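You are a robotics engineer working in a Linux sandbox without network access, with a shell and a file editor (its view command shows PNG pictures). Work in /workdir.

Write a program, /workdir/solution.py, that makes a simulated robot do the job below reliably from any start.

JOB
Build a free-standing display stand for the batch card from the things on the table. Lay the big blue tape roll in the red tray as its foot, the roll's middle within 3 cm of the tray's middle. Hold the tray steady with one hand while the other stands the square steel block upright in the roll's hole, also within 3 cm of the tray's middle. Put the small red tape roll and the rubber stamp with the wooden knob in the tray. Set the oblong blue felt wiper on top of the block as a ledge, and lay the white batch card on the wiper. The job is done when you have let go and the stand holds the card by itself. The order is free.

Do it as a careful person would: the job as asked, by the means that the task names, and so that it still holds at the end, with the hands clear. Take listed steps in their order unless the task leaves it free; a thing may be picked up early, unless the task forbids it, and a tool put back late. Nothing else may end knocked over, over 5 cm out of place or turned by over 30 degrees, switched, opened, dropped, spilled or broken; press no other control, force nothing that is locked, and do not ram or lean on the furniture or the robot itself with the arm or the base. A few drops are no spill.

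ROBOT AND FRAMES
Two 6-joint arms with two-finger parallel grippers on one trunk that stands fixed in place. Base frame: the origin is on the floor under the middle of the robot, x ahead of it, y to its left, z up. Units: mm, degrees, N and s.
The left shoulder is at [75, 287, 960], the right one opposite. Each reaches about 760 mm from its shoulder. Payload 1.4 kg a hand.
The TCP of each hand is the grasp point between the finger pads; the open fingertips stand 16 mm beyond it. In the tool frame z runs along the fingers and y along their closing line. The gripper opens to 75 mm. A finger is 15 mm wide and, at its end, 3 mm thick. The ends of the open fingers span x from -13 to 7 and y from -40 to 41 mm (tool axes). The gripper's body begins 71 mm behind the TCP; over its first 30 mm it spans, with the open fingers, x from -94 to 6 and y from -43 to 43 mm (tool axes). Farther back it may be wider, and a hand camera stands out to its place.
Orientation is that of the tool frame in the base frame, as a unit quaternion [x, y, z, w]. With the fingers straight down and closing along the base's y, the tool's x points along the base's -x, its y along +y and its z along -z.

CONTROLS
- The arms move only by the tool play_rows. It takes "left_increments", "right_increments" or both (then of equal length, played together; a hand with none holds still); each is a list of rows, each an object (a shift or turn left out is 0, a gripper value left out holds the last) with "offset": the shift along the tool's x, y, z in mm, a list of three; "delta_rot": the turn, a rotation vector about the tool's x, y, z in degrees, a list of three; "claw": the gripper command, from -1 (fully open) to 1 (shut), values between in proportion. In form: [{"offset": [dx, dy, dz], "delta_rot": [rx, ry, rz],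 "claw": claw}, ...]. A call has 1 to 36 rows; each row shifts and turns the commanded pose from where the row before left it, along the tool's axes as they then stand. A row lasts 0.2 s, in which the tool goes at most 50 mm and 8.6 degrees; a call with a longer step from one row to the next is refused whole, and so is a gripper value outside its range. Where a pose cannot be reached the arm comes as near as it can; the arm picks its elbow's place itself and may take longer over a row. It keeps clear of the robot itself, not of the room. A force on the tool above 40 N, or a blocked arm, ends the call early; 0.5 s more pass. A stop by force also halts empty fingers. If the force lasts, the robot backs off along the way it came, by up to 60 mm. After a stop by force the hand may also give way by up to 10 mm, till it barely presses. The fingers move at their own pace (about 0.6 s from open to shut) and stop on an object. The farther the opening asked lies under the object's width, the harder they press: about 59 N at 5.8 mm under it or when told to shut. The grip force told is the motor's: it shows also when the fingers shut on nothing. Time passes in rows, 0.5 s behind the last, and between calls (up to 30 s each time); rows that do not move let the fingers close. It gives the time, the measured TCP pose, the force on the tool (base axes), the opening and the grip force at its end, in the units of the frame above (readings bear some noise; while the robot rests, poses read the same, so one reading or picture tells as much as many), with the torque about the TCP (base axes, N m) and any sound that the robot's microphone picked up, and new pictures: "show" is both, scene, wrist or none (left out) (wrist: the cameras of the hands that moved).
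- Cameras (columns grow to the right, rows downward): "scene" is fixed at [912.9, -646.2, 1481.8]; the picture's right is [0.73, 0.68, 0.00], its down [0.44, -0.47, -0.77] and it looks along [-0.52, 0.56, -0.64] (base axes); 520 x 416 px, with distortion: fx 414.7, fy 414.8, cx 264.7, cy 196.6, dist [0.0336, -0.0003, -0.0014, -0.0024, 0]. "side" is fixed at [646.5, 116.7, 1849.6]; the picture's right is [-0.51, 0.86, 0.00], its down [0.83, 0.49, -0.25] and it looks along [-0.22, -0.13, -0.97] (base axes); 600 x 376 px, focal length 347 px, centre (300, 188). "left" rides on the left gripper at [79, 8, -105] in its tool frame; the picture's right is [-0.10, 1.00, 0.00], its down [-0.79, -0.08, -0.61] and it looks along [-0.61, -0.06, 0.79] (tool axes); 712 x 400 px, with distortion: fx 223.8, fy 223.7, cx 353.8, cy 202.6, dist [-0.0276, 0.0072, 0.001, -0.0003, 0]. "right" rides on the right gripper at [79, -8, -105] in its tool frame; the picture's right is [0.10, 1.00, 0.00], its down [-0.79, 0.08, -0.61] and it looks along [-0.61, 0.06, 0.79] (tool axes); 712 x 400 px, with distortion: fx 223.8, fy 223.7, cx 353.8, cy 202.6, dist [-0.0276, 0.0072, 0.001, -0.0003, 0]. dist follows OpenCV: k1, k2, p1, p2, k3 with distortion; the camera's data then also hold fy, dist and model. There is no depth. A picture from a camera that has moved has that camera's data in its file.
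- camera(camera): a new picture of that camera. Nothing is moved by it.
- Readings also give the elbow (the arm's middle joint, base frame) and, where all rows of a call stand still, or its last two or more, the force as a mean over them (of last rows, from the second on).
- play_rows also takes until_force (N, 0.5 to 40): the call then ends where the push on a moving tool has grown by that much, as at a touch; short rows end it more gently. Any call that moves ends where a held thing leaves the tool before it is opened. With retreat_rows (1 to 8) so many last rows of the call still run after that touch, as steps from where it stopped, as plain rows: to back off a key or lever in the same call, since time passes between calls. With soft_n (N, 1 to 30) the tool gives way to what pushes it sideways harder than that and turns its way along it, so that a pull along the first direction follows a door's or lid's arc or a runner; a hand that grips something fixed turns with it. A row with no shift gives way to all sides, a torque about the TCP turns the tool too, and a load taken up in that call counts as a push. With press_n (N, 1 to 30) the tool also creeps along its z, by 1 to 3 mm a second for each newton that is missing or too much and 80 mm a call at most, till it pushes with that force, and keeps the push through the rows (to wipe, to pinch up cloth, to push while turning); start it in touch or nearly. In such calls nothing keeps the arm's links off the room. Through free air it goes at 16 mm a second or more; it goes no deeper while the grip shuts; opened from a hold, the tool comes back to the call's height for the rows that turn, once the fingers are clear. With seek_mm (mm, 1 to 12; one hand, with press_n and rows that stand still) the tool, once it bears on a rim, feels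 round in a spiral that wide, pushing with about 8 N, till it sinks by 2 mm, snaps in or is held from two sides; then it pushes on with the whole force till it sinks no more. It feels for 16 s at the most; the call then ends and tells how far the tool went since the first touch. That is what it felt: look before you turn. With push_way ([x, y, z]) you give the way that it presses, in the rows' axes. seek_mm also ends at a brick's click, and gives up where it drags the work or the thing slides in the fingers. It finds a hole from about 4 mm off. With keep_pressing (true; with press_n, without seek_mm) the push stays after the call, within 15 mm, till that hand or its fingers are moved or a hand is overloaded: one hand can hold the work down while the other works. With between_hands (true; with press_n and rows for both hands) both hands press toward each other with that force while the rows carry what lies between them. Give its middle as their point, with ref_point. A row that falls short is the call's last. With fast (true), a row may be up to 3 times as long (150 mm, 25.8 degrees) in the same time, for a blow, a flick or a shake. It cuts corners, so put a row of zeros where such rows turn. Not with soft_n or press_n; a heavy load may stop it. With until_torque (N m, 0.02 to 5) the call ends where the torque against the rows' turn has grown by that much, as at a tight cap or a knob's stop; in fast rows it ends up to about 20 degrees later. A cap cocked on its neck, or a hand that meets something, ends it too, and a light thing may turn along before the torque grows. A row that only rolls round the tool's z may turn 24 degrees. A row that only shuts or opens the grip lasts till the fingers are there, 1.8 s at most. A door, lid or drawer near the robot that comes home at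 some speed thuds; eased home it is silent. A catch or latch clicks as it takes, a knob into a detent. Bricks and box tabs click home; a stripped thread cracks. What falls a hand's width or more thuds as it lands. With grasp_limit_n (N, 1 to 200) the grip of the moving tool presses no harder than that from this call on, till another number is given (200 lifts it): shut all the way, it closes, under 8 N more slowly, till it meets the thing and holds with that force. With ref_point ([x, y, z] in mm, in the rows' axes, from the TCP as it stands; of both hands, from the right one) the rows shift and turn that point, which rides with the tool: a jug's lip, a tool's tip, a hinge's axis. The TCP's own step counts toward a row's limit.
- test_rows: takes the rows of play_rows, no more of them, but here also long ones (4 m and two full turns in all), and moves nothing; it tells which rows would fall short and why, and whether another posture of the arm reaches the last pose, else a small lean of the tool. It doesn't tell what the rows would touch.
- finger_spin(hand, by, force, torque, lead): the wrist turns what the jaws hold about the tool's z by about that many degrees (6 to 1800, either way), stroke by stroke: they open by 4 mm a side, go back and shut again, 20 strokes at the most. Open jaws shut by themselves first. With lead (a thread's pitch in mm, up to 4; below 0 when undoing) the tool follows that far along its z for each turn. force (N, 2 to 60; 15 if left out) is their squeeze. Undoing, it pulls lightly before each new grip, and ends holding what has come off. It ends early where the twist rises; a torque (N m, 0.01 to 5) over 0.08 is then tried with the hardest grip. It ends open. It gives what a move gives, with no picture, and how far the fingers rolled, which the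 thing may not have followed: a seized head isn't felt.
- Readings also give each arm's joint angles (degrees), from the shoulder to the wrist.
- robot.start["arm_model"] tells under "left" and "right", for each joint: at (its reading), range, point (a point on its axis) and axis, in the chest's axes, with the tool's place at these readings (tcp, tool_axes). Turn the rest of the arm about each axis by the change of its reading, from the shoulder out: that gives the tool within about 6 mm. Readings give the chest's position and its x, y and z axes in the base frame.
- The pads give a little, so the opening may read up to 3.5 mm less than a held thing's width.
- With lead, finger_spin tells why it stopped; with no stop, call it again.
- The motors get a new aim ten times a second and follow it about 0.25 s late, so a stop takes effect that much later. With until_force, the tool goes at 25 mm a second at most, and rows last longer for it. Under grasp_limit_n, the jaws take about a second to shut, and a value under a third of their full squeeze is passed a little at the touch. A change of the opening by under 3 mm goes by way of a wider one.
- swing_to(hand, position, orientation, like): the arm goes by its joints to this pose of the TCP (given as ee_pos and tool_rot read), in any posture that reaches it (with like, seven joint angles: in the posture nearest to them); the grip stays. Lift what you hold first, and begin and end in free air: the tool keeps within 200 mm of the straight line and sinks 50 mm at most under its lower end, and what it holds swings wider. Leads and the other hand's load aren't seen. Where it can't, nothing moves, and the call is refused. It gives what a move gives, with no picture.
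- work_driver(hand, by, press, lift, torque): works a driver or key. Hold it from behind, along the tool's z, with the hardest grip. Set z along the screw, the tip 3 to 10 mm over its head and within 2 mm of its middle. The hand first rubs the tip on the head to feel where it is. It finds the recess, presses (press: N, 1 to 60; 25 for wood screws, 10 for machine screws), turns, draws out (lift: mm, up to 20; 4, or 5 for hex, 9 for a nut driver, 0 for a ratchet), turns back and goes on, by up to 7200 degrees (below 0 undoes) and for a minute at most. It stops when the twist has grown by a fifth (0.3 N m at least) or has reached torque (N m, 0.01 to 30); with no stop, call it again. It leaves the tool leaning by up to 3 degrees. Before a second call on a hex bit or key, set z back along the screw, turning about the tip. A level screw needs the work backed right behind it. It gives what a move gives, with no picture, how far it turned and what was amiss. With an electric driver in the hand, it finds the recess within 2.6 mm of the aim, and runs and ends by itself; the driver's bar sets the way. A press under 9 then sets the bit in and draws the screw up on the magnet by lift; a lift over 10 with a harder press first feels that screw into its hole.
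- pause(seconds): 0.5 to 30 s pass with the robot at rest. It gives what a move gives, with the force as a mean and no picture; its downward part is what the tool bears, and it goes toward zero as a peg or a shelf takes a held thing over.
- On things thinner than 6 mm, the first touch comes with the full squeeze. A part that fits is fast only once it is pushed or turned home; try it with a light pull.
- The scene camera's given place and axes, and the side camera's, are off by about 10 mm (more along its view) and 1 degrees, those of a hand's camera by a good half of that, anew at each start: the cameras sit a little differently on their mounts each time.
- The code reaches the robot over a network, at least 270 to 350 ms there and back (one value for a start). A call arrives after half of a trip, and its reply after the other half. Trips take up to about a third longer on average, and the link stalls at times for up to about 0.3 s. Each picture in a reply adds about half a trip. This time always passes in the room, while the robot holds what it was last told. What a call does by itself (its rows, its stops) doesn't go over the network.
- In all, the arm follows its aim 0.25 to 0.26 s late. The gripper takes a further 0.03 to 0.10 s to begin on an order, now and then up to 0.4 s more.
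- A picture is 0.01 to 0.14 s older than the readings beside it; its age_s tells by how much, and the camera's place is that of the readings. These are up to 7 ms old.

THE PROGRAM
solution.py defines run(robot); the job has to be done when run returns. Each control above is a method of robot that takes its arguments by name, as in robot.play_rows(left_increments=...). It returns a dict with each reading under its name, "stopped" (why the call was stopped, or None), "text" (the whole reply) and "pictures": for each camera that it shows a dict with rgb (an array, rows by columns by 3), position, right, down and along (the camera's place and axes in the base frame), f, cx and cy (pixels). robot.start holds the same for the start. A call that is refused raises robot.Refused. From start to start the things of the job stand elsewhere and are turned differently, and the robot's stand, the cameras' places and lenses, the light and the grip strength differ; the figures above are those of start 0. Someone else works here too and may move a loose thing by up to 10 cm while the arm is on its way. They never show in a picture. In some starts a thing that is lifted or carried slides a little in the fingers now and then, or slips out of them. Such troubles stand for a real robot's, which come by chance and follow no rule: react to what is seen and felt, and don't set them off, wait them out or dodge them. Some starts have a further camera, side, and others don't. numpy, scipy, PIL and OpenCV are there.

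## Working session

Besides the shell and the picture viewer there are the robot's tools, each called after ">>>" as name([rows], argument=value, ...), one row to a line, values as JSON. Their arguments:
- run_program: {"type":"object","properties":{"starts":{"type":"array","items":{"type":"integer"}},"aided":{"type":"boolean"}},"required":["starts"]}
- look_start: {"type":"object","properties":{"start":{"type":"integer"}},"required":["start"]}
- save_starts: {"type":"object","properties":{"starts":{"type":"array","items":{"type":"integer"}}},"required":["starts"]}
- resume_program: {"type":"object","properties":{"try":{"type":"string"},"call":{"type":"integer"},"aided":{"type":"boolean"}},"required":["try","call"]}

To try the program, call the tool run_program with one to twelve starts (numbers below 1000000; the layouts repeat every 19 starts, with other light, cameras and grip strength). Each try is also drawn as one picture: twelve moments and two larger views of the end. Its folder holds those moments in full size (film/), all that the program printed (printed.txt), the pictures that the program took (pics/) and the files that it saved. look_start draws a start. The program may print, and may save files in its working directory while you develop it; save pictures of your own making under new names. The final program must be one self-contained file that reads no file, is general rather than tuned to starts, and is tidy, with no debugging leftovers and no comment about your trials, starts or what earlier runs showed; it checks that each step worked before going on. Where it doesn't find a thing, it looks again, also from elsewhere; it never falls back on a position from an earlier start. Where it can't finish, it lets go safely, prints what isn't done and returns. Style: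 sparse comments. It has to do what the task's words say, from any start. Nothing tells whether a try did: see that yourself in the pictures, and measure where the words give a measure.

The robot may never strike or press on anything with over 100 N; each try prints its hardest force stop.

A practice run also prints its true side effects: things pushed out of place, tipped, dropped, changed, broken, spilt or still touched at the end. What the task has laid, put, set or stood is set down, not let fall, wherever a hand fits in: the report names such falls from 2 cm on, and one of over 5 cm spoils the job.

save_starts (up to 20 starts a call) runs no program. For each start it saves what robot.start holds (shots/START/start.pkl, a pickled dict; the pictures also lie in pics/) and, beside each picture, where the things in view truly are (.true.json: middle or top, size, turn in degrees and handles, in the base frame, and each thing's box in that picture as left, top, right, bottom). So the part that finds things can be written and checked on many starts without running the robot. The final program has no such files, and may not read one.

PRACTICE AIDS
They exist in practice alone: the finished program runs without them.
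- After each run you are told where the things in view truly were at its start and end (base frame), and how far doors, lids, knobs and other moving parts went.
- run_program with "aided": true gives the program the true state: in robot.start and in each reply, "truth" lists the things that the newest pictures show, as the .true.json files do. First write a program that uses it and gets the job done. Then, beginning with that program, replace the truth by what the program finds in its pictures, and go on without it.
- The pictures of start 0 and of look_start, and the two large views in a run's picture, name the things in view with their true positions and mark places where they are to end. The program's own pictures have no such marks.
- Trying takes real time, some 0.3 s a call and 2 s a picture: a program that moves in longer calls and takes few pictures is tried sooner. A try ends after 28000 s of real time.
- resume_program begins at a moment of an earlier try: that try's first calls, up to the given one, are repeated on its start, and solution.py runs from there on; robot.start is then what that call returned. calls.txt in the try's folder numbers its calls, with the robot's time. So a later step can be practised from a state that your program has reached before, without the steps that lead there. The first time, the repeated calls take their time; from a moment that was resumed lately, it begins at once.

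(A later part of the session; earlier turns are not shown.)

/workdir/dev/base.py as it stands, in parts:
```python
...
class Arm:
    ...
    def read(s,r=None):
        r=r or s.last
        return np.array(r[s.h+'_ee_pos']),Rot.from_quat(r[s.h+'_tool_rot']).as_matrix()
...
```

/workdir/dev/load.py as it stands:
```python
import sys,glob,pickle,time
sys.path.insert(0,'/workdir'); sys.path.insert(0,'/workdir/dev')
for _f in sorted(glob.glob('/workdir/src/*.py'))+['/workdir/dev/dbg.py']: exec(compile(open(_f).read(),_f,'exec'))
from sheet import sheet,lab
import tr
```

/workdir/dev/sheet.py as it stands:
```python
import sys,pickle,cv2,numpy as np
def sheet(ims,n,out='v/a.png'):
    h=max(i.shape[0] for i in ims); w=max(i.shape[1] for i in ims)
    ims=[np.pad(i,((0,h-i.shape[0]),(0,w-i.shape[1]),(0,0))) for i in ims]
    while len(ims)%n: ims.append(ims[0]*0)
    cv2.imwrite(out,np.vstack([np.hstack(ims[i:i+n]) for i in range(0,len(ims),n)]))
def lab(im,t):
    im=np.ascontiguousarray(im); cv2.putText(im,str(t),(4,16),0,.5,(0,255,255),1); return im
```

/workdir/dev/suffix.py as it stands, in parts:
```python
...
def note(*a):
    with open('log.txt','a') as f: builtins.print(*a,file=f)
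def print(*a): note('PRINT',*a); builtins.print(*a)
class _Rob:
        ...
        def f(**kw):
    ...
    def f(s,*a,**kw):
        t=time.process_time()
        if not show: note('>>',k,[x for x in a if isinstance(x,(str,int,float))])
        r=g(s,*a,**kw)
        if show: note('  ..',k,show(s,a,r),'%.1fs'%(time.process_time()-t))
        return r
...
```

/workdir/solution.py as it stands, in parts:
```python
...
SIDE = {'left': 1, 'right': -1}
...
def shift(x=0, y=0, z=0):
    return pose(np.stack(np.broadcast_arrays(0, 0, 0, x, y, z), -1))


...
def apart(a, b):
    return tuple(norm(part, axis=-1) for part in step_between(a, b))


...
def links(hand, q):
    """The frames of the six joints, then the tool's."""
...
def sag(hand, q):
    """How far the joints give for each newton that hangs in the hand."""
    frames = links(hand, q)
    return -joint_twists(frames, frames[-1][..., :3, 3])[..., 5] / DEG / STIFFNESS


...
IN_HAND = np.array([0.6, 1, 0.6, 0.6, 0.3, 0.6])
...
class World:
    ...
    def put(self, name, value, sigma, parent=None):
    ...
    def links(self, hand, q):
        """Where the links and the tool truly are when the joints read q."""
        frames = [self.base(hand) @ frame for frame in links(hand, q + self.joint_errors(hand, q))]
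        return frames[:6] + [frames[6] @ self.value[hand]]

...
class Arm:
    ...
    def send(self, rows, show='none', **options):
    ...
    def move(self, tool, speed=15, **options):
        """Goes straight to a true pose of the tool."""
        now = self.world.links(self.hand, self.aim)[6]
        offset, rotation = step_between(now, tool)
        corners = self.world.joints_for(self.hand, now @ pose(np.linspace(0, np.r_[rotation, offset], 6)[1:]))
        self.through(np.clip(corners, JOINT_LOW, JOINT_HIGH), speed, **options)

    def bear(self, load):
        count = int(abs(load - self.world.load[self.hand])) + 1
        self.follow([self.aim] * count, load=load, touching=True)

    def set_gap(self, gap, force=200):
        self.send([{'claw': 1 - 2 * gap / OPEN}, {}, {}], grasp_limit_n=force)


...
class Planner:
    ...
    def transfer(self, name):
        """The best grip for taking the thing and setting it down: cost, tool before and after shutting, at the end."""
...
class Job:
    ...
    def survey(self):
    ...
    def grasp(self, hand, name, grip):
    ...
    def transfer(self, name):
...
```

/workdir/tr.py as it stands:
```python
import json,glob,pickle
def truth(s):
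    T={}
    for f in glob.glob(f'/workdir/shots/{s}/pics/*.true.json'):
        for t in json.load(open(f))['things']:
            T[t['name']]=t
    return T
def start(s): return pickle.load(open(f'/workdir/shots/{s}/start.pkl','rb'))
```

```bash
cd /workdir; cut -c1-260 runs/007_start0/log.txt | grep -v '     err'
```

```text
>> run []
>> survey []
  L1 ri:right 0.89/556/7 le:left  0.86/584/0
FIND tray True [(np.float64(1.3), [573.0, 8.0, 780.0]), (np.float64(1.3), [573.0, 8.0, 780.0]), (np.float64(1.3), [574.0, 8.0, 780.0]), (np.float64(1.29), [573.0, 8.0, 780.0])] 1.8s
FIND blue roll True [(np.float64(1.49), [616.0, -246.0, 780.0]), (np.float64(-0.75), [533.0, -193.0, 780.0]), (np.float64(-0.88), [670.0, -470.0, 780.0]), (np.float64(-1.04), [534.0, -295.0, 780.0])] 0.3s
FIND red roll True [(np.float64(0.71), [649.0, 360.0, 780.0]), (np.float64(-0.09), [508.0, -133.0, 780.0]), (np.float64(-0.13), [613.0, -117.0, 780.0]), (np.float64(-0.17), [465.0, 140.0, 780.0])] 0.3s
FIND wiper True [(np.float64(0.56), [428.0, -302.0, 780.0]), (np.float64(0.56), [426.0, -299.0, 780.0]), (np.float64(0.55), [427.0, -301.0, 780.0]), (np.float64(-0.11), [427.0, -259.0, 780.0])] 0.9s
FIND stamp True [(np.float64(0.57), [487.0, -459.0, 780.0]), (np.float64(-0.04), [485.0, -458.0, 780.0]), (np.float64(-0.08), [488.0, -460.0, 780.0]), (np.float64(-0.19), [464.0, -456.0, 780.0])] 0.6s
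#1 t6.8 left 10 rows pos [400. 171. 996.] q [-20.  26.  68.  80.   1.  -5.] lag [0.05, 0.04, -0.14, 0.06, -0.19, 0.17] mm [-0.2  0.2 -0.3] F [-6.  2. -3.] gap 74.8
  L2 le:left  0.84/584/0 le:tray 0.99/467/0 le:blue  0.97/79/0 le:red r 0.81/184/2 le:wiper 1.00/176/2 le:stamp 0.72/164/0
#2 t10.1 left 10 rows pos [460. 332. 984.] q [ 4. 29. 66. 74. -0.  5.] lag [0.09, 0.01, 0.41, 0.02, 0.03, -0.33] mm [ 1.6 -0.3  1.9] F [-2. -2.  0.] gap 74.8
  L3 le:left  0.70/584/0 le:tray 0.93/613/2 le:blue  0.75/261/2 le:red r 0.88/173/0
#3 t12.9 left 9 rows pos [395. 468. 984.] q [25. 29. 67. 80. -1. 20.] lag [-0.07, -0.05, -0.48, 0.13, 0.1, -0.1] mm [-1.2 -0.2 -2.3] F [5. 1. 2.] gap 74.8
  L4 le:left  0.81/584/0 le:tray 0.80/487/1 le:red r 0.85/72/0
#4 t16.0 left 10 rows pos [ 246.  399. 1015.] q [ 23.  -5. 101.  83.   1.  23.] lag [-0.05, 0.08, 0.14, -0.15, 0.3, 0.28] mm [ 0.1 -0.9  0.8] F [3. 2. 1.] gap 74.8
#5 t20.1 right 16 rows pos [ 406. -173.  998.] q [20. 33. 58. 88. -1.  4.] lag [0.17, -0.05, 0.11, 2.26, -0.15, -0.01] mm [ 9.5  2.8 -1.7] F [-4. -3. -3.] gap 74.8
  L5 ri:right 0.74/556/0 ri:tray 0.94/469/0 ri:blue  1.00/166/0 ri:red r 0.55/69/0 ri:wiper 1.00/276/0 ri:stamp 0.78/316/0
#6 t23.3 right 10 rows pos [ 454. -325.  983.] q [-3. 36. 55. 85. -0. -5.] lag [-0.09, 0.28, -0.15, -0.02, 0.01, 0.08] mm [-0.6  0.6  1.3] F [-5.  1. -2.] gap 74.8
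  L6 ri:right 0.77/556/0 ri:tray 0.95/548/2 ri:blue  0.97/268/1 ri:red r 0.19/188/0! ri:wiper 1.00/281/0 ri:stamp 0.82/215/0
#7 t26.2 right 9 rows pos [ 405. -460.  987.] q [-23.  35.  56.  88.   1. -20.] lag [-0.15, 0.29, -0.82, 2.68, 0.35, 0.16] mm [ 7.7 -3.4 -3.1] F [-3.  3. -3.] gap 74.8
  L7 ri:right 0.85/556/0 ri:tray 0.83/441/0 ri:blue  0.97/208/0 ri:wiper 0.97/244/0 ri:stamp 0.95/150/0
#8 t29.4 right 10 rows pos [ 257. -391. 1020.] q [-20.   0.  96.  87.  -0. -21.] lag [0.03, 0.34, -0.29, 2.86, -0.1, -0.07] mm [ 9.8 -3.4 -3. ] F [ 3. -2.  1.] gap 74.8
FIND machine True [(np.float64(1.67), [717.0, -391.0, 780.0]), (np.float64(1.31), [723.0, -403.0, 780.0]), (np.float64(0.13), [693.0, -684.0, 780.0]), (np.float64(-0.73), [726.0, -413.0, 780.0])] 0.7s
FIND card True [(np.float64(3.54), [464.0, 292.0, 810.0]), (np.float64(3.46), [465.0, 291.0, 810.0]), (np.float64(3.21), [466.0, 290.0, 810.0]), (np.float64(2.83), [466.0, 290.0, 810.0])] 12.9s
FIND block True [(np.float64(0.51), [594.0, 224.0, 780.0]), (np.float64(0.43), [594.0, 224.0, 780.0]), (np.float64(-0.73), [365.0, 55.0, 780.0]), (np.float64(-0.73), [367.0, 29.0, 780.0])] 8.1s
>> transfer ['blue roll']
>> park ['left']
  .. best ('blue roll', np.float64(0.2), 'tilt 35', [35.0, 65.0, 49.0, 37.0, 1.0, -4.0]) 0.1s
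>> pick ['right', 'blue roll']
>> grasp ['right', 'blue roll']
  .. route ([0.0, 0.0], [0.0, 0.0]) 0.1s
#9 t56.7 right 22 rows pos [ 576. -206.  855.] q [  9.  44.  75.  33.   6. -10.] lag [-0.25, 0.35, -0.48, 0.91, -0.27, -0.0] mm [1.3 3.3 1.7] F [-6. -2. -1.] gap 48.3
  L8 sc:tray 0.93/236/0 sc:blue  1.00/296/0 sc:red r 0.60/92/0 sc:wiper 0.98/134/0 sc:stamp 0.93/128/0 sc:machi 0.89/44/0 sc:card 0.93/110/0 sc:block 0.79/70/0 ri:tray 0.93/549/3 ri:blue  1.00/726/1 ri:machi 1.00/79/4 ri:block 0.59/120/1
#10 t59.5 right 7 rows pos [ 589. -202.  820.] q [ 10.  50.  73.  29.   5. -10.] lag [0.15, 0.22, -0.31, 0.49, 0.09, -0.09] mm [ 1.1 -1.5  0.9] F [-4. -0.  0.] gap 48.3
  L9 ri:tray 0.80/514/0 ri:blue  0.99/738/2 ri:machi 0.91/86/3 ri:block 0.81/150/0
  .. close_in [-1.1 -1.3 -0.6  0.3 -0.4  0. ] 0.1s
#11 t62.0 right 7 rows pos [ 596. -197.  791.] q [ 10.  54.  71.  27.   5. -10.] lag [-0.03, 0.3, -0.11, -0.01, 0.07, 0.08] mm [0.2 0.1 2.2] F [-6. -1.  0.] gap 48.3
  L10 ri:tray 0.65/420/0 ri:blue  0.90/721/3 ri:machi 0.83/92/5 ri:block 0.83/141/0
  .. close_in [-1.   0.4 -2.1  0.  -0.1 -0.1] 0.1s
#12 t64.0 right 3 rows pos [ 598. -197.  791.] q [ 10.  55.  70.  27.   5. -10.] lag [0.0, -0.5, 0.7, -0.1, 0.0, -0.1] mm [ 2.   0.4 -0.9] F [-4. -2.  1.] gap 16.0
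#13 t65.4 right 3 rows pos [ 599. -196.  791.] q [ 10.  55.  70.  27.   5. -10.] lag [-0.1, -0.6, 0.9, -0.2, 0.0, -0.1] mm [ 2.2  1.4 -0.9] F [-6. -1.  0.] gap 16.0
#14 t68.1 right 9 rows pos [ 594. -198.  820.] q [ 10.  52.  67.  33.   5. -10.] lag [-0.11, -0.79, 0.4, -0.9, 0.0, -0.11] mm [-3.7  0.5 -6.2] F [-0. -0. -3.] gap 16.0
  L11 ri:tray 0.77/449/0 ri:blue  0.97/663/2 ri:machi 1.00/89/0 ri:block 0.79/155/0
>> set_down ['right', 'blue roll']
  .. best ('blue roll', np.float64(0.0), 'tilt 35', [35.0, 65.0, 49.0, 38.0, 5.0, -8.0]) 0.1s
  .. route ([-14.0, 15.0], [-4.0, 0.0]) 0.2s
#15 t74.7 right 26 rows pos [537.  40. 842.] q [35. 63. 42. 46.  5. -8.] lag [-0.14, -0.33, 0.59, -0.11, -0.04, -0.18] mm [ 0.1  2.1 -0. ] F [-2. -3.  0.] gap 16.0
  L12 sc:tray 0.92/299/0 sc:blue  0.45/198/0! sc:red r 0.58/93/0 sc:wiper 0.96/134/0 sc:stamp 0.89/128/0 sc:machi 0.81/44/0 sc:card 0.86/69/0 sc:block 0.79/71/0 ri:tray 0.78/373/3 ri:blue  0.51/663/0 ri:card 0.97/202/3
#16 t77.2 right 5 rows pos [538.  39. 831.] q [35. 64. 42. 45.  5. -8.] lag [-0.01, -0.21, 0.34, -0.27, 0.01, 0.0] mm [-0.1 -0.  -0.5] F [-1.  0.  1.] gap 16.0
  L13 ri:tray 0.84/470/1 ri:blue  0.49/663/0! ri:card 0.96/140/2
  .. close_in [ 0.4  1.2  0.3 -0.   0.2 -0. ] 0.1s
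#17 t79.5 right 6 rows pos [540.  40. 807.] q [34. 65. 46. 40.  5. -8.] lag [-0.03, -0.24, 0.93, -0.63, 0.09, -0.06] mm [0.9 0.7 2.1] F [-1. -1.  0.] gap 16.0
  L14 ri:tray 0.95/494/1 ri:blue  0.47/663/0! ri:card 0.83/125/1
#18 t81.4 right 4 rows pos [538.  38. 802.] q [34. 64. 49. 37.  5. -8.] lag [0.16, 0.87, -2.37, 1.82, -0.33, 0.11] mm [-0.8 -1.5 -2.5] F [ 0.  1. -1.] gap 16.0
  L15 ri:tray 0.90/482/0 ri:blue  0.53/557/0 ri:card 0.81/115/0
#19 t83.4 right 4 rows pos [537.  39. 805.] q [35. 65. 46. 40.  5. -8.] lag [-0.04, -0.36, 1.17, -1.42, 0.05, -0.02] mm [-1.2 -0.5  1.2] F [-3. -2. -1.] gap 16.0
  L16 ri:tray 0.95/500/1 ri:blue  0.46/663/0! ri:card 0.78/122/1
  .. close_in [ 0.9 -1.  -1.4  0.   0.7  0.2] 0.4s
#20 t85.6 right 6 rows pos [538.  40. 799.] q [35. 65. 48. 38.  5. -8.] lag [0.11, 0.06, 0.4, -0.74, 0.05, -0.07] mm [-0.1 -1.5  1.9] F [-5. -3.  0.] gap 15.9
#21 t87.1 right 3 rows pos [538.  40. 797.] q [35. 65. 48. 38.  5. -8.] lag [0.11, 0.06, -0.0, -0.34, -0.05, -0.07] mm [-0.5 -1.4  0.2] F [-8. -6.  0.] gap 15.9
#22 t88.7 right 3 rows pos [538.  40. 798.] q [35. 65. 48. 38.  5. -8.] lag [0.11, 0.06, 0.1, -0.34, -0.05, -0.07] mm [-0.1 -1.1  0.7] F [-3. -2.  1.] gap 47.7
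#23 t92.0 right 12 rows pos [526.  28. 853.] q [34. 57. 52. 43.  5. -8.] lag [0.05, -0.97, 0.69, 0.04, 0.06, 0.03] mm [ 1.5  0.3 -5.3] F [10.  7. -2.] gap 47.7
  L17 sc:tray 0.91/301/0 sc:blue  0.46/232/0! sc:red r 0.59/92/0 sc:wiper 0.96/134/0 sc:stamp 0.91/128/0 sc:machi 0.81/44/0 sc:card 0.67/85/0 sc:block 0.79/71/0 ri:tray 0.76/529/0 ri:blue  0.59/761/2 ri:card 0.98/200/0
>> transfer ['block']
>> park ['right']
  .. route ([0.0, 0.0], [0.0, 0.0]) 0.1s
#24 t98.4 right 24 rows pos [ 256. -389. 1020.] q [-20.   0.  96.  88.  -0. -21.] lag [-0.07, 0.15, 0.01, 0.4, 0.04, 0.02] mm [ 1.5 -0.4  0.1] F [ 3. -0.  0.] gap 47.7
  .. best ('block', np.float64(1.9), 'tilt 50', [-33.0, 44.0, 85.0, 1.0, 13.0, -10.0]) 0.1s
>> park ['left']
>> hold_tray ['right']
  .. best ('tray', np.float64(0.0), 'tilt 20', [17.0, 52.0, 66.0, 48.0, -3.0, 7.0]) 0.1s
>> grasp ['right', 'tray']
  .. route ([0.0, 0.0], [0.0, 0.0]) 0.1s
#25 t103.7 right 21 rows pos [ 513. -164.  883.] q [17. 46. 61. 60. -4.  7.] lag [0.03, -0.12, 0.15, -0.71, 0.11, 0.08] mm [-2.2 -1.4 -0.4] F [-6. -4. -1.] gap 36.0
  L18 sc:tray 0.93/274/0 sc:blue  0.43/232/1! sc:red r 0.58/92/0 sc:wiper 0.97/134/0 sc:stamp 0.91/128/0 sc:machi 0.81/44/0 sc:card 0.72/109/0 sc:block 0.79/71/0 ri:tray 0.91/740/0 ri:blue  0.66/509/7 ri:machi 0.99/52/0 ri:block 0.76/164/0
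#26 t106.6 right 7 rows pos [ 523. -161.  850.] q [17. 49. 64. 53. -4.  7.] lag [-0.05, -0.02, 0.53, -0.14, -0.11, -0.01] mm [1.7 1.3 2.2] F [ 0. -0.  2.] gap 36.0
  L19 ri:tray 0.96/643/0 ri:blue  0.67/566/1 ri:machi 1.00/57/0 ri:block 0.64/183/0
#27 t108.5 right 4 rows pos [ 521. -161.  846.] q [17. 49. 65. 52. -4.  7.] lag [-0.02, 0.1, -0.5, 0.75, -0.02, -0.04] mm [ 0.8  0.5 -1.3] F [ 1. -0.  2.] gap 36.0
  L20 ri:tray 0.96/634/0 ri:blue  0.64/565/1 ri:machi 0.97/57/0 ri:block 0.56/186/0
  .. close_in [ 0.2  0.5  1.6 -0.1 -0.2  0. ] 0.4s
#28 t111.1 right 7 rows pos [ 527. -161.  818.] q [17. 52. 66. 49. -4.  7.] lag [-0.02, 0.03, 0.32, -0.2, 0.1, -0.12] mm [0.9 0.3 1.7] F [0. 0. 2.] gap 36.0
  L21 ri:tray 0.96/582/1 ri:blue  0.70/532/0 ri:machi 1.00/63/0 ri:block 0.84/128/2
  .. close_in [-1.   1.1 -1.9 -0.  -0.2  0. ] 0.1s
#29 t114.2 right 3 rows pos [ 525. -162.  814.] q [17. 52. 66. 48. -4.  7.] lag [0.1, -0.3, -0.4, 0.2, -0.1, 0.1] mm [-1.8 -1.2 -4.2] F [-1. -1.  1.] gap 2.8
>> pick ['left', 'block']
>> grasp ['left', 'block']
  .. route ([0.0, 0.0], [0.0, 0.0]) 0.2s
#30 t119.4 left 21 rows pos [562. 226. 906.] q [-10.  23. 106.   2.   7.  -5.] lag [0.04, -0.02, -0.16, -0.47, -0.27, -0.07] mm [-2.3  0.9 -2.5] F [-3.  2.  2.] gap 74.8
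  L22 sc:tray 0.91/254/0 sc:blue  0.50/226/1! sc:red r 0.58/92/0 sc:wiper 0.98/134/0 sc:stamp 0.91/128/0 sc:machi 0.81/44/0 sc:card 0.64/69/0 sc:block 0.73/71/0 le:left  0.68/585/0 le:tray 0.85/416/0 le:blue  0.66/513/1 le:red r 0.93/351/3 le:block 0.81/411/3
#31 t122.4 left 7 rows pos [577. 221. 878.] q [-11.  29. 105.  -5.   7.  -5.] lag [0.01, 0.1, -0.32, 0.1, 0.01, 0.08] mm [-1.3  0.1 -1. ] F [-4.  0.  1.] gap 74.8
  L23 le:left  0.77/584/0 le:tray 0.93/380/0 le:blue  0.60/439/0 le:red r 0.93/383/0 le:block 0.82/460/0
  .. close_in [ 1.  -0.4  0.2  0.1  0.1 -0. ] 0.2s
#32 t125.0 left 7 rows pos [591. 220. 850.] q [-10.  35. 103.  -9.   7.  -5.] lag [-0.04, 0.01, -0.03, 0.1, -0.14, 0.12] mm [0.3 0.6 0.2] F [-1.  1.  1.] gap 74.8
  L24 le:left  0.69/584/0 le:tray 0.99/359/1 le:blue  0.70/274/0 le:red r 0.90/418/1 le:block 0.82/521/1
  .. close_in [-0.  -2.   0.2  0.  -0.1 -0.1] 0.2s
#33 t127.2 left 3 rows pos [592. 222. 850.] q [-10.  35. 103.  -9.   7.  -5.] lag [-0.1, 0.0, 0.0, 0.0, 0.0, -0.3] mm [0.1 1.2 0. ] F [-6.  1.  1.] gap 39.8
#34 t131.7 left 16 rows pos [592. 221. 851.] q [-10.  35. 103.  -9.   7.  -5.] lag [-0.1, 0.0, 0.1, -0.1, 0.1, -0.5] mm [0.4 1.  0.3] F [-0.  1. -1.] gap 39.8
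  ODD #34 play_rows stopped in row 16 (left hand): the arm was blocked; the commanded pose is now the measured one ['stops so far: 1', 'stopped in row 16 (left hand): the arm was blocked; the commanded pose is now the measured one']
  ODD #35 swing_to None ['stops so far: 1']
PRINT the left arm stopped: stopped in row 16 (left hand): the arm was blocked; the commanded pose is now the measured one
END cpu 31.93722688
left offsets [ 0.1  1.2 -0.8  0.7 -1.  -0.3] give [0.0, 0.0, 0.0, 0.0, 0.0, 0.0] fr [0.16, 0.58, 0.37, 0.45, 0.22, 0.38]
right offsets [ 0.1  0.2 -0.8 -5.6  0.7  1.5] give [0.0, -0.01, 0.02, 0.04, 0.0, 0.0] fr [0.12, 0.59, 0.27, 0.22, 0.28, 0.2]
```

View /workdir/runs/007_start1/film.png

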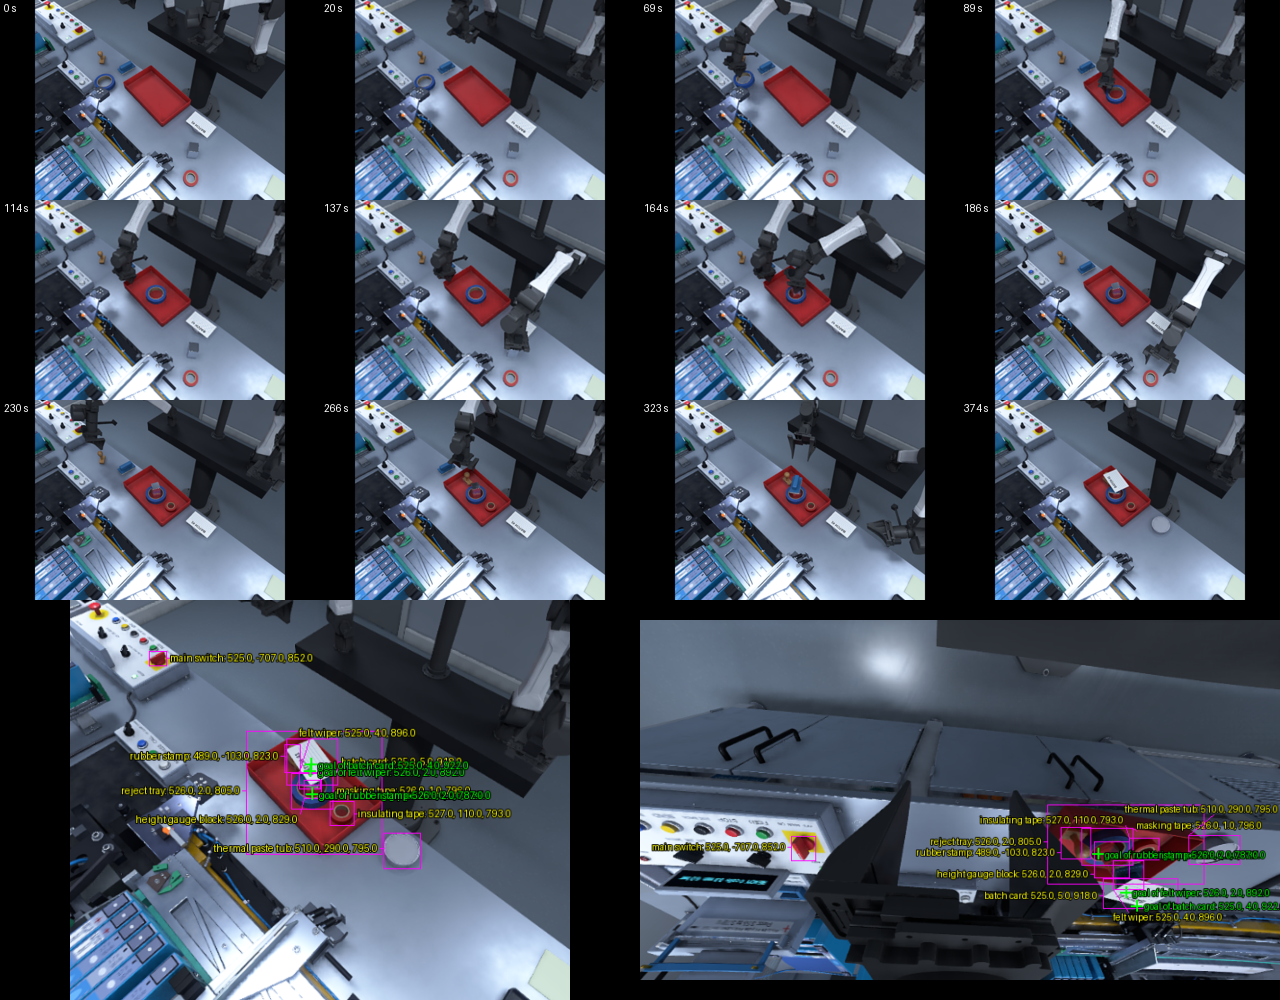

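```bash
cd /workdir; awk '/pick .*block/{p=1} p' runs/007_start1/log.txt | cut -c1-200 | grep -v '     err' | grep -v '^  L' | grep -v route | sed 's/np.float64//; s/ rows pos//' | head -64; tail -5 runs/007_start1/log.txt | cut -c1-250
```

```text
>> pick ['left', 'block']
>> grasp ['left', 'block']
#31 t122.5 left 21 [632. 335. 922.] q [  0.  52.  47.  50.  18. -30.] lag [-0.17, 0.29, 0.21, -0.26, 0.19, -0.28] mm [-0.2  1.3  3.6] F [-5.  1.  0.] gap 75.0
#32 t125.3 left 7 [640. 340. 884.] q [  1.  55.  50.  44.  18. -30.] lag [0.02, 0.11, -0.06, -0.11, -0.19, 0.09] mm [-0.5  0.3  0.6] F [ 2. -0.  2.] gap 75.0
  .. close_in [ 1.2 -1.8 -0.9 -0.   0.   0.1] 0.1s
#33 t127.8 left 7 [648. 347. 855.] q [  2.  58.  50.  40.  18. -30.] lag [0.16, -0.0, 0.22, -0.3, -0.32, 0.18] mm [-0.1 -0.8  1. ] F [-0. -0.  2.] gap 75.0
  .. close_in [-0.6 -1.6 -1.3 -0.1 -0.1  0. ] 0.1s
#34 t129.9 left 3 [647. 347. 854.] q [  2.  58.  50.  40.  18. -30.] lag [-0.1, 0.1, -0.4, 0.2, 0.3, -0.1] mm [-0.8  0.2 -1.2] F [-4. -1.  1.] gap 40.0
#35 t133.9 left 16 [649. 348. 858.] q [  2.  58.  50.  39.  18. -30.] lag [-0.2, 0.5, -0.3, 0.5, 0.3, -0.3] mm [1.4 1.4 3.8] F [-10.  -1. -10.] gap 40.0
#36 t137.2 left 12 [651. 348. 888.] q [  2.  57.  45.  45.  17. -30.] lag [-0.19, 0.79, -2.37, 2.77, 0.6, -0.29] mm [ 2.9  0.5 -2.1] F [ -3.  -1. -12.] gap 40.0
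>> set_down ['left', 'block']
  .. best ('block', (0.0), 'tilt 35', [-33.0, 45.0, 74.0, 24.0, 0.0, -2.0]) 0.0s
#37 t145.7 left 36 [527.  -4. 901.] q [-33.  43.  68.  32.  -0.  -2.] lag [0.29, 0.23, -1.09, 0.75, 0.19, 0.19] mm [-3.3 -2.1 -3.3] F [ -3.   3. -10.] gap 40.0
#38 t146.9 left 2 [527.  -5. 901.] q [-33.  43.  68.  32.  -0.  -2.] lag [0.29, 0.23, -1.09, 0.75, 0.19, 0.19] mm [-3.3 -2.1 -3.3] F [ -2.   2. -10.] gap 40.0
#39 t149.8 left 7 [531.  -8. 900.] q [-33.  43.  70.  29.  -0.  -3.] lag [-0.13, -0.57, 1.61, -0.44, 0.11, 0.19] mm [ 4.6 -2.   3.9] F [  6.  -3. -10.] gap 40.0
#40 t152.4 left 7 [527.  -5. 892.] q [-33.  43.  71.  29.   0.  -3.] lag [0.02, -0.57, -0.3, 0.51, 0.11, 0.11] mm [-0.4 -0.4 -6.2] F [  8.  -5. -11.] gap 40.0
#41 t154.9 left 7 [528.  -5. 900.] q [-33.  42.  70.  31.   0.  -3.] lag [-0.01, -0.16, 0.86, -1.08, -0.0, 0.03] mm [-0.3  0.3  1.8] F [  0.   0. -15.] gap 40.0
  .. close_in [-0.2  0.1 -1.3  0.   0.4  0. ] 0.5s
#42 t157.9 left 9 [527.  -5. 874.] q [-33.  44.  74.  25.   0.  -3.] lag [-0.04, 0.17, -0.25, 0.2, -0.13, -0.03] mm [0.2 0.8 0.4] F [ 0.  1. -9.] gap 40.0
  .. close_in [-0.6  0.1 -1.7 -0.1  0.1 -0.2] 0.2s
#43 t161.1 left 10 [527.  -5. 865.] q [-33.  44.  76.  23.   0.  -2.] lag [0.11, 0.34, -0.37, 0.22, -0.12, -0.21] mm [-0.7 -0.2  1.3] F [-1.  0. -8.] gap 40.0
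#44 t164.5 left 13 [525.  -5. 861.] q [-33.  44.  76.  23.   0.  -3.] lag [0.11, 0.04, -0.57, 0.22, -0.02, 0.09] mm [-2.2  0.2 -2.7] F [ 3. -0.  4.] gap 40.0
#45 t167.0 left 3 [526.  -4. 862.] q [-33.  44.  76.  23.   0.  -3.] lag [0.01, 0.14, -0.57, 0.12, 0.08, 0.09] mm [-2.   0.9 -2. ] F [-0. -0. -1.] gap 75.0
#46 t170.2 left 12 [510.   5. 927.] q [-33.  36.  74.  32.   0.  -2.] lag [0.09, 0.26, -0.08, 0.21, -0.15, -0.21] mm [ 0.4 -0.5  2.3] F [ 6. -3. -1.] gap 75.0
>> release_tray ['right']
#47 t172.5 right 3 [ 566. -168.  816.] q [16. 59. 53. 52. -8. 19.] lag [0.0, -0.5, 0.8, -0.7, 0.1, 0.1] mm [-0.2 -0.4 -0.8] F [-1.  1.  0.] gap 36.2
#48 t175.3 right 10 [ 555. -167.  875.] q [16. 54. 49. 61. -8. 19.] lag [-0.06, -0.16, -0.7, 0.71, -0.03, -0.08] mm [-0.3  0.7 -4.5] F [ 1.  0. -2.] gap 36.2
>> transfer ['red roll']
>> park ['right']
#49 t180.1 right 19 [ 247. -396. 1021.] q [-21.  -3.  98.  86.  -2. -22.] lag [-0.32, 0.57, -0.18, 0.28, 0.4, -0.37] mm [0.1 0.3 1.2] F [3. 0. 2.] gap 36.2
  .. best ('red roll', (2.8), 'tilt 50', [-31.0, 37.0, 109.0, -8.0, 31.0, -33.0]) 0.1s
>> pick ['left', 'red roll']
>> grasp ['left', 'red roll']
#50 t186.0 left 24 [697. 403. 874.] q [10. 54. 63.  9. -1. -0.] lag [-0.07, 0.03, -0.16, 0.67, 0.1, -0.04] mm [1.4 0.8 1.1] F [-6. -2.  0.] gap 75.0
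#51 t188.8 left 7 [711. 407. 838.] q [10. 62. 58.  8. -1. -0.] lag [0.03, 0.07, -0.25, 0.4, 0.08, -0.01] mm [ 0.4 -0.4  0.2] F [-8. -1.  1.] gap 75.0
  .. close_in [-1.  -1.1 -0.1  0.2 -0.2  0. ] 0.1s
#52 t191.3 left 7 [723. 410. 807.] q [10. 69. 51.  8. -1. -0.] lag [0.08, -0.1, 0.23, -0.42, 0.0, 0.03] mm [-0.4 -1.1 -0.7] F [-11.  -1.   1.] gap 75.0
  .. close_in [ 1.3  0.3 -0.  -0.1  0.4  0. ] 0.1s
#53 t193.6 left 3 [723. 411. 807.] q [10. 69. 51.  8. -1. -0.] lag [-0.1, 0.0, 0.0, 0.0, -0.1, 0.0] mm [-0.2  1.4 -0. ] F [-5. -2.  1.] gap 59.4
#54 t194.8 left 2 [723. 411. 808.] q [10. 69. 51.  8. -1. -0.] lag [-0.1, 0.0, 0.1, 0.1, 0.0, -0.1] mm [0.5 1.4 1. ] F [-5. -1.  0.] gap 59.4
#55 t197.5 left 9 [724. 411. 844.] q [10. 66. 48. 14. -1. -0.] lag [-0.1, 0.02, 0.36, 0.11, -0.0, -0.1] mm [1.6 1.5 3.2] F [ 2.  1. -2.] gap 59.4
>> set_down ['left', 'red roll']
  .. best ('red roll', (1.8), 'tilt 51', [-31.0, 37.0, 110.0, -9.0, 32.0, -33.0]) 0.2s
#56 t205.9 left 35 [511. 106. 846.] q [-31.  31. 108.  -1.  32. -33.] lag [0.0, -0.22, -0.92, 0.11, 0.14, 0.07] mm [-4.8  2.4 -7. ] F [-1.  0.  1.] gap 59.4
#57 t208.5 left 5 [518. 104. 841.] q [-31.  32. 109.  -6.  32. -33.] lag [0.02, -0.05, 0.29, -0.33, -0.0, 0.2] mm [ 0.4 -0.6  0.6] F [1. 0. 1.] gap 59.4
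  .. close_in [-0.7 -1.2 -0.4 -0.4  0.1 -0.1] 0.2s
#58 t210.8 left 6 [517. 105. 814.] q [-31.  36. 111. -11.  32. -32.] lag [-0.01, -0.09, 0.28, -0.62, -0.13, -0.08] mm [-0.3  0.8 -0.6] F [ 1. -1.  2.] gap 59.4
  .. close_in [ 1.  -0.3 -0.6  0.2  0.3  0.8] 0.1s
#59 t213.1 left 6 [519. 105. 808.] q [-31.  37. 111. -14.  32. -33.] lag [-0.04, 0.24, -0.4, 0.97, 0.03, -0.29] mm [ 1.2 -0.2  2.1] F [-0. -0.  3.] gap 59.4
#60 t214.4 left 2 [519. 105. 808.] q [-31.  37. 111. -14.  32. -33.] lag [0.06, 0.24, -0.4, 1.07, 0.03, -0.19] mm [ 1.2 -1.3  2.3] F [ 1. -1.  4.] gap 59.4
#61 t215.8 left 3 [519. 105. 807.] q [-31.  37. 111. -14.  32. -33.] lag [-0.04, 0.04, -0.5, 1.07, 0.03, -0.19] mm [0.5 0.1 0.1] F [ 0. -1.  2.] gap 74.9
#62 t219.1 left 12 [488. 100. 862.] q [-34.  26. 113.  -1.  34. -35.] lag [-0.01, 0.07, -0.54, 0.07, 0.06, -0.34] mm [-2.4  1.7 -2.5] F [ 4. -2. -1.] gap 74.9
>> transfer ['stamp']
>> park ['left']
#63 t225.1 left 22 [ 256.  402. 1018.] q [24. -4. 99. 82. -1. 24.] lag [0.3, -0.29, -0.07, -0.19, -0.14, 0.39] mm [-0.3 -1.2 -1.2] F [-2. -3. -2.] gap 74.9
  .. best ('stamp', (0.0), 'tilt 20', [26.0, 40.0, 81.0, 41.0, -1.0, -0.0]) 0.1s
>> pick ['right', 'stamp']
>> grasp ['right', 'stamp']
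#64 t230.0 right 19 [ 551. -425.  908.] q [-14.  51.  46.  65.   0.  -4.] lag [0.0, -0.56, 1.03, -0.56, -0.28, 0.11] mm [ 1.2  0.4 -0. ] F [-5.  1. -0.] gap 75.0
#65 t232.8 right 7 [ 558. -429.  875.] q [-14.  52.  53.  57.  -1.  -2.] lag [0.04, 0.43, -0.01, 0.32, -0.2, -0.03] mm [ 2.  -0.2  3.8] F [-1. -1.  2.] gap 75.0
#66 t234.7 right 4 [ 552. -430.  870.] q [-14.  52.  54.  57.  -1.  -1.] lag [-0.03, 0.25, -0.65, 0.1, 0.24, -0.21] mm [-2.   0.3 -1. ] F [-5.  1.  1.] gap 75.0
  .. close_in [ 2.3 -0.1  0.1  0.1  0.3 -0. ] 0.2s
#67 t237.2 right 7 [ 562. -432.  838.] q [-14.  56.  54.  52.  -1.  -1.] lag [0.05, -0.55, 0.89, -0.2, 0.07, -0.11] mm [ 2.  -1.1 -0.6] F [-7.  1.  1.] gap 75.0
  .. close_in [-1.9 -0.2  1.1  0.1 -0.2  0. ] 0.1s
  .. route ([-22.0, 15.0], [0.0, 0.0]) 0.1s
#112 t373.5 right 23 rows pos [ 245. -394. 1020.] q [-22.  -2.  98.  87.  -1. -23.] lag [-0.17, -0.15, -0.24, 0.21, -0.1, -0.09] mm [ 0.6  0.8 -1.5] F [-1.  2. -1.] gap 74.7
END cpu 46.435572445
left offsets [-0.1  0.4 -0.1  2.4  1.4 -0.2] give [0.0, 0.08, -0.05, 0.05, -0.0, 0.0] fr [0.16, 0.67, 0.35, 0.41, 0.32, 0.08]
right offsets [ 0.1  0.7  0.6 -3.   0.9  1.4] give [0.0, 0.07, 0.04, 0.03, 0.0, 0.0] fr [0.06, 0.51, 0.5, 0.49, 0.06, 0.24]
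```

```bash
cd /workdir; cat > dev/sh.py <<'E'
import sys,glob,cv2; sys.path.insert(0,'dev')
from sheet import *
d=glob.glob('runs/'+sys.argv[1])[0]; fs=[]
for a in sys.argv[2:]:
    n,_,c=a.partition(':'); fs+=sorted(glob.glob(f'{d}/L{int(n):03d}_{c}*.jpg'))
sheet([lab(cv2.imread(f),f.split('/')[-1][:-4]) for f in fs],2 if len(fs)<7 else 3)
E
python dev/sh.py 007_start0 12 17 22
```

```text
(no output)
```

View /workdir/v/a.png

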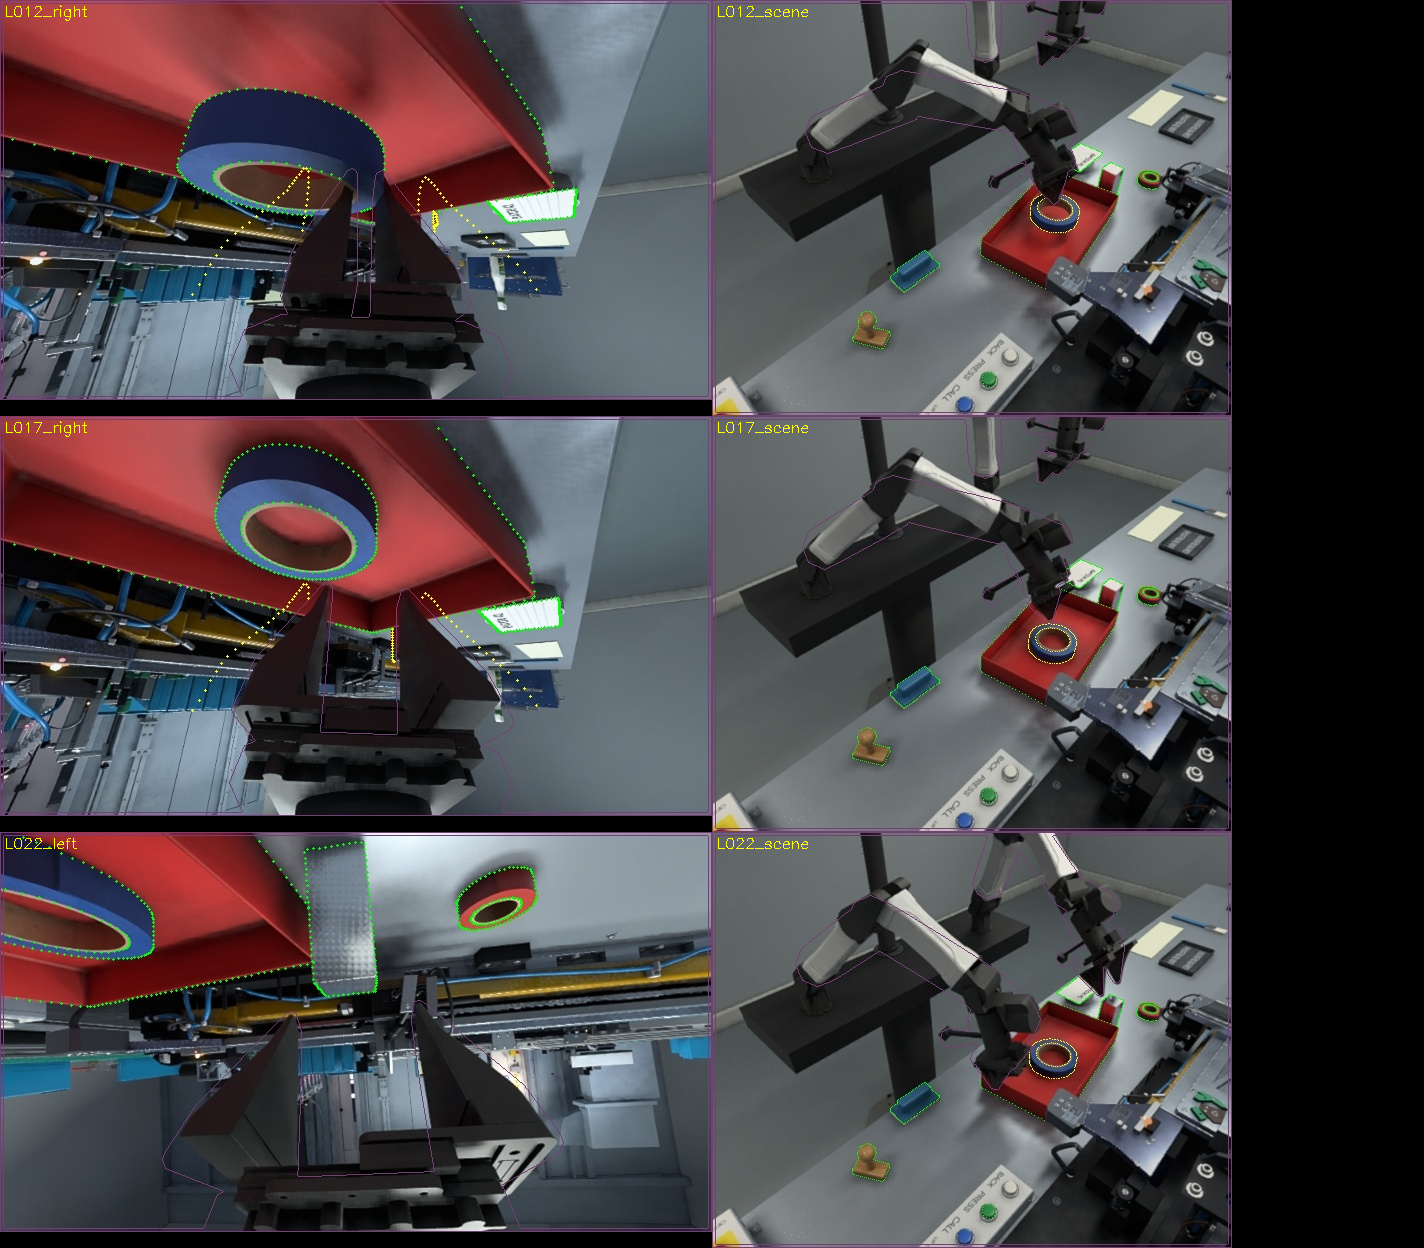

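```bash
cd /workdir; cat > dev/t3.py <<'E'
exec(open('/workdir/dev/load.py').read())
np.set_printoptions(precision=2)
for d in sys.argv[1:]:
    R=pickle.load(open(d+'/rec.pkl','rb'))
    for h in SIDE:
        prev=None
        for r in R:
            if r['h']!=h: continue
            o=r['cmd']-r['q']+r['load']*sag(h,r['q'])
            if h=='left' and r['n']<64: print(r['n'],h[0],r['load'],'dq',(r['q']-prev['q']).round(1) if prev else '','head',r['head'].round(0),'off',o,'dist %.0f %.1f'%apart(links(h,r['cmd'])[6],links(h,r['q'])[6]))
            prev=r
print(apart(links('left',np.array([-10,35,103,-9,7,-5.]))[6],links('left',np.array([-10,35,103,-9,7,-5.])-11.2*sag('left',np.array([-10,35,103,-9,7,-5.])))[6]))
E
python dev/t3.py runs/007_start1
cat src/*.py dev/dbg.py dev/suffix.py > solution.py; cat >> solution.py <<'E'
def _exp(s):
    s.survey(); w=s.world; a=s.arms['left']
    c,b,af,e=Planner(w,'left').transfer('block'); s.grasp('left','block',b); w.put('block',inv(af),3*IN_HAND,'left'); a.held='block'
    def T(tag,f):
        note('TEST',tag)
        try: f()
        except Trouble as t: note('TROUBLE',t)
        note('   dist %.0f %.1f'%apart(a.command,links('left',w.joints['left'])[6]))
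    for L in (3,0,5,0,7,0,9,0): T('bear %s'%L,lambda:a.bear(L))
    for L in (2,4,6,8,9,10,11.2): T('bear %s'%L,lambda:a.bear(L))
    T('lift',lambda:a.move(shift(z=90)@w.links('left',a.aim)[6],10))
    for d in (0,0,.3,-.3,1,-1,2,-2,4,-4,8,-8): T('dz %s'%d,lambda:a.move(shift(z=d)@w.links('left',a.aim)[6],10))
    for d in (0.5,1,2,-3.5,4,-4):
        def f(): a.command=a.command@shift(y=d); a.send([{'offset':[0,d,0]}]+[{}]*8)
        T('raw %s'%d,f)
    for d in (-6,6,-12,12):
        def f(): a.command=a.command@shift(x=d); a.send([{'offset':[d,0,0]}]+[{}]*8)
        T('rawx %s'%d,f)
    T('down',lambda:a.move(shift(z=-90)@w.links('left',a.aim)[6],10,touching=True)); T('unload',lambda:a.bear(0)); a.set_gap(75)
Job.run=_exp
E
```

```text
1 l 0.0 dq  head [ 1.  1. -1. -1. -1.  1.] off [ 0.06  0.42 -0.23  0.15 -0.11  0.11] dist 2 0.4
2 l 0.0 dq [25.2  3.5 -1.2 -6.5 -0.8  9.8] head [ 1.  1. -1. -1. -1.  1.] off [ 0.13  0.41 -0.45 -0.02 -0.08  0.18] dist 2 0.1
3 l 0.0 dq [20.9  0.3 -1.4  6.4 -0.5 16. ] head [ 1.  1. -1.  1. -1.  1.] off [ 0.18 -0.12 -0.09  0.29 -0.15  0.08] dist 2 0.2
4 l 0.0 dq [ -2.  -34.2  36.    2.9   2.    2.8] head [-1. -1.  1.  1.  1.  1.] off [-0.25 -0.38  0.4   0.04  0.35  0.07] dist 2 0.5
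31 l 0.0 dq [-23.2  55.9 -52.8 -33.1  19.1 -53.8] head [-1.  1. -1. -1.  1. -1.] off [-0.35  0.71 -0.16 -0.41  0.46 -0.47] dist 6 0.3
32 l 0.0 dq [ 0.4  3.   3.  -5.8  0.2 -0.3] head [ 1.  1.  1. -1.  1. -1.] off [ 0.14  0.75  0.35 -0.42  0.27 -0.38] dist 9 0.8
33 l 0.0 dq [ 0.7  3.4  0.4 -4.  -0.1  0.5] head [ 1.  1.  1. -1. -1.  1.] off [ 0.31  0.67  0.57 -0.66 -0.57  0.32] dist 10 0.8
34 l 0.0 dq [ 0.1 -0.1  0.4 -0.2 -0.3  0.1] head [ 1.  1.  1. -1. -1.  1.] off [ 0.21  0.77  0.17 -0.46 -0.27  0.22] dist 8 0.6
35 l 11.2 dq [ 0.1 -0.4 -0.1 -0.3  0.   0.2] head [ 1.  1.  1. -1. -1.  1.] off [ 0.11  1.18  0.29  0.01 -0.22  0.04] dist 74 12.1
36 l 11.2 dq [ 0.  -0.5 -5.5  5.5 -0.3  0. ] head [ 1.  0. -1.  1. -1.  1.] off [ 0.11  1.01 -2.5   3.15  0.13  0.07] dist 84 12.2
37 l 11.2 dq [-34.8 -14.4  23.6 -12.8 -17.5  27.7] head [-1.  1.  1. -1. -1.  1.] off [ 0.    1.41 -1.04  0.74  0.2   0.3 ] dist 79 13.0
38 l 11.2 dq [0. 0. 0. 0. 0. 0.] head [-1.  1.  1. -1. -1.  1.] off [ 0.    1.41 -1.04  0.74  0.2   0.3 ] dist 79 13.0
39 l 11.2 dq [ 0.1 -0.1  1.  -2.7  0.  -0.7] head [-1. -1.  1. -1. -0. -1.] off [-0.13 -0.37  0.68  0.38  0.41 -0.06] dist 86 13.9
40 l 11.2 dq [-0.1  0.   1.5 -0.5  0.2 -0.2] head [-1. -1.  1. -1.  1. -1.] off [-0.11 -0.98  0.35  0.72  0.64  0.04] dist 91 14.2
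41 l 11.2 dq [ 0.  -0.3 -1.5  2.   0.1  0.1] head [-1. -1. -1.  1.  1.  0.] off [-0.13 -1.14 -1.04  1.44  0.62  0.25] dist 100 15.0
42 l 11.2 dq [ 0.   1.   4.7 -6.1  0.2  0. ] head [-1.  1.  1. -1.  1. -0.] off [-0.17  1.06  0.48  0.43  0.46  0.17] dist 74 12.4
43 l 11.2 dq [-0.1  0.3  1.6 -2.1  0.   0.4] head [-1.  1.  1. -1.  0.  1.] off [-0.05  1.4   0.11  0.63  0.23  0.18] dist 73 12.2
44 l 0.0 dq [ 0.   0.3  0.2  0.  -0.1 -0.3] head [-1.  1.  1. -1.  0.  1.] off [-0.07  1.11  0.22 -0.34 -0.01  0.28] dist 11 1.0
45 l 0.0 dq [ 0.1 -0.1  0.   0.1 -0.1  0. ] head [-1.  1.  1. -1.  0.  1.] off [-0.17  1.21  0.22 -0.44  0.09  0.28] dist 12 1.1
46 l 0.0 dq [-0.2 -7.9 -1.7  8.9  0.3  0.2] head [-1. -1. -1.  1.  1.  0.] off [-0.1  -0.81 -0.88  0.77 -0.09 -0.16] dist 12 0.9
50 l 0.0 dq [ 42.7  18.4 -11.2 -22.5  -1.7   2.2] head [ 1.  1. -1. -1. -1.  1.] off [ 0.09  1.03 -0.99  0.06 -0.09 -0.02] dist 5 0.1
51 l 0.0 dq [ 0.1  7.  -5.2 -1.3  0.2  0.1] head [ 1.  1. -1. -1.  1.  1.] off [ 0.12  1.08 -1.18  0.4   0.09 -0.02] dist 5 0.4
52 l 0.0 dq [ 0.   7.1 -7.2  0.6  0.1  0. ] head [ 1.  1. -1.  1.  1.  1.] off [ 0.2   0.94 -0.81  0.57  0.09  0.01] dist 7 0.7
53 l 0.0 dq [0.1 0.  0.  0.  0.1 0. ] head [ 1.  1. -1.  1.  1.  1.] off [ 0.1   0.94 -0.81  0.57 -0.01  0.01] dist 7 0.7
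54 l 0.4 dq [ 0.   0.  -0.1 -0.1 -0.1  0.1] head [ 1.  1. -1.  1.  1.  1.] off [ 0.1   0.94 -0.71  0.67  0.09 -0.09] dist 4 0.3
55 l 0.4 dq [ 0.  -2.9 -2.7  5.3  0.   0. ] head [ 1. -1. -1.  1.  1.  1.] off [ 0.1  -1.   -0.46  0.49  0.09 -0.08] dist 18 1.7
56 l 0.4 dq [-40.8 -34.7  60.1 -14.6  32.9 -33.2] head [-1.  1.  1. -1.  1. -1.] off [-0.14  0.76 -0.16 -0.06  0.21 -0.08] dist 3 0.2
57 l 0.4 dq [-0.1  1.3  0.9 -4.6  0.3  0.5] head [-1.  1.  1. -1.  1.  1.] off [-0.12  0.74  0.22 -0.44  0.2   0.36] dist 4 0.5
58 l 0.4 dq [ 0.2  3.6  1.7 -5.3 -0.3  0.5] head [ 1.  1.  1. -1. -1.  1.] off [ 0.08  0.7   0.58 -0.98 -0.16  0.28] dist 5 0.2
59 l 0.4 dq [ 0.1  1.   0.7 -2.7  0.3 -0.4] head [ 1.  1.  1. -1.  1. -1.] off [ 0.1   0.97  0.19  0.1   0.18 -0.34] dist 7 0.7
60 l 0.0 dq [-0.1  0.   0.  -0.1  0.  -0.1] head [ 1.  1.  1. -1.  1. -1.] off [ 0.19  1.12  0.26  0.61  0.18 -0.35] dist 14 1.9
61 l 0.0 dq [0.1 0.2 0.1 0.  0.  0. ] head [ 1.  1.  1. -1.  1. -1.] off [ 0.09  0.92  0.16  0.61  0.18 -0.35] dist 11 1.6
62 l 0.0 dq [ -3.  -11.5   1.9  12.2   1.9  -2.6] head [-1. -1.  1.  1.  1. -1.] off [-0.15 -0.81  0.12  0.53  0.21 -0.5 ] dist 5 0.5
63 l 0.0 dq [ 57.7 -29.6 -13.9  83.8 -35.6  59.1] head [ 1.  1. -1.  1. -1.  1.] off [ 0.44  0.56 -0.57  0.3  -0.32  0.65] dist 2 0.5
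(np.float64(104.22953336848299), np.float64(17.288567394124534))
```

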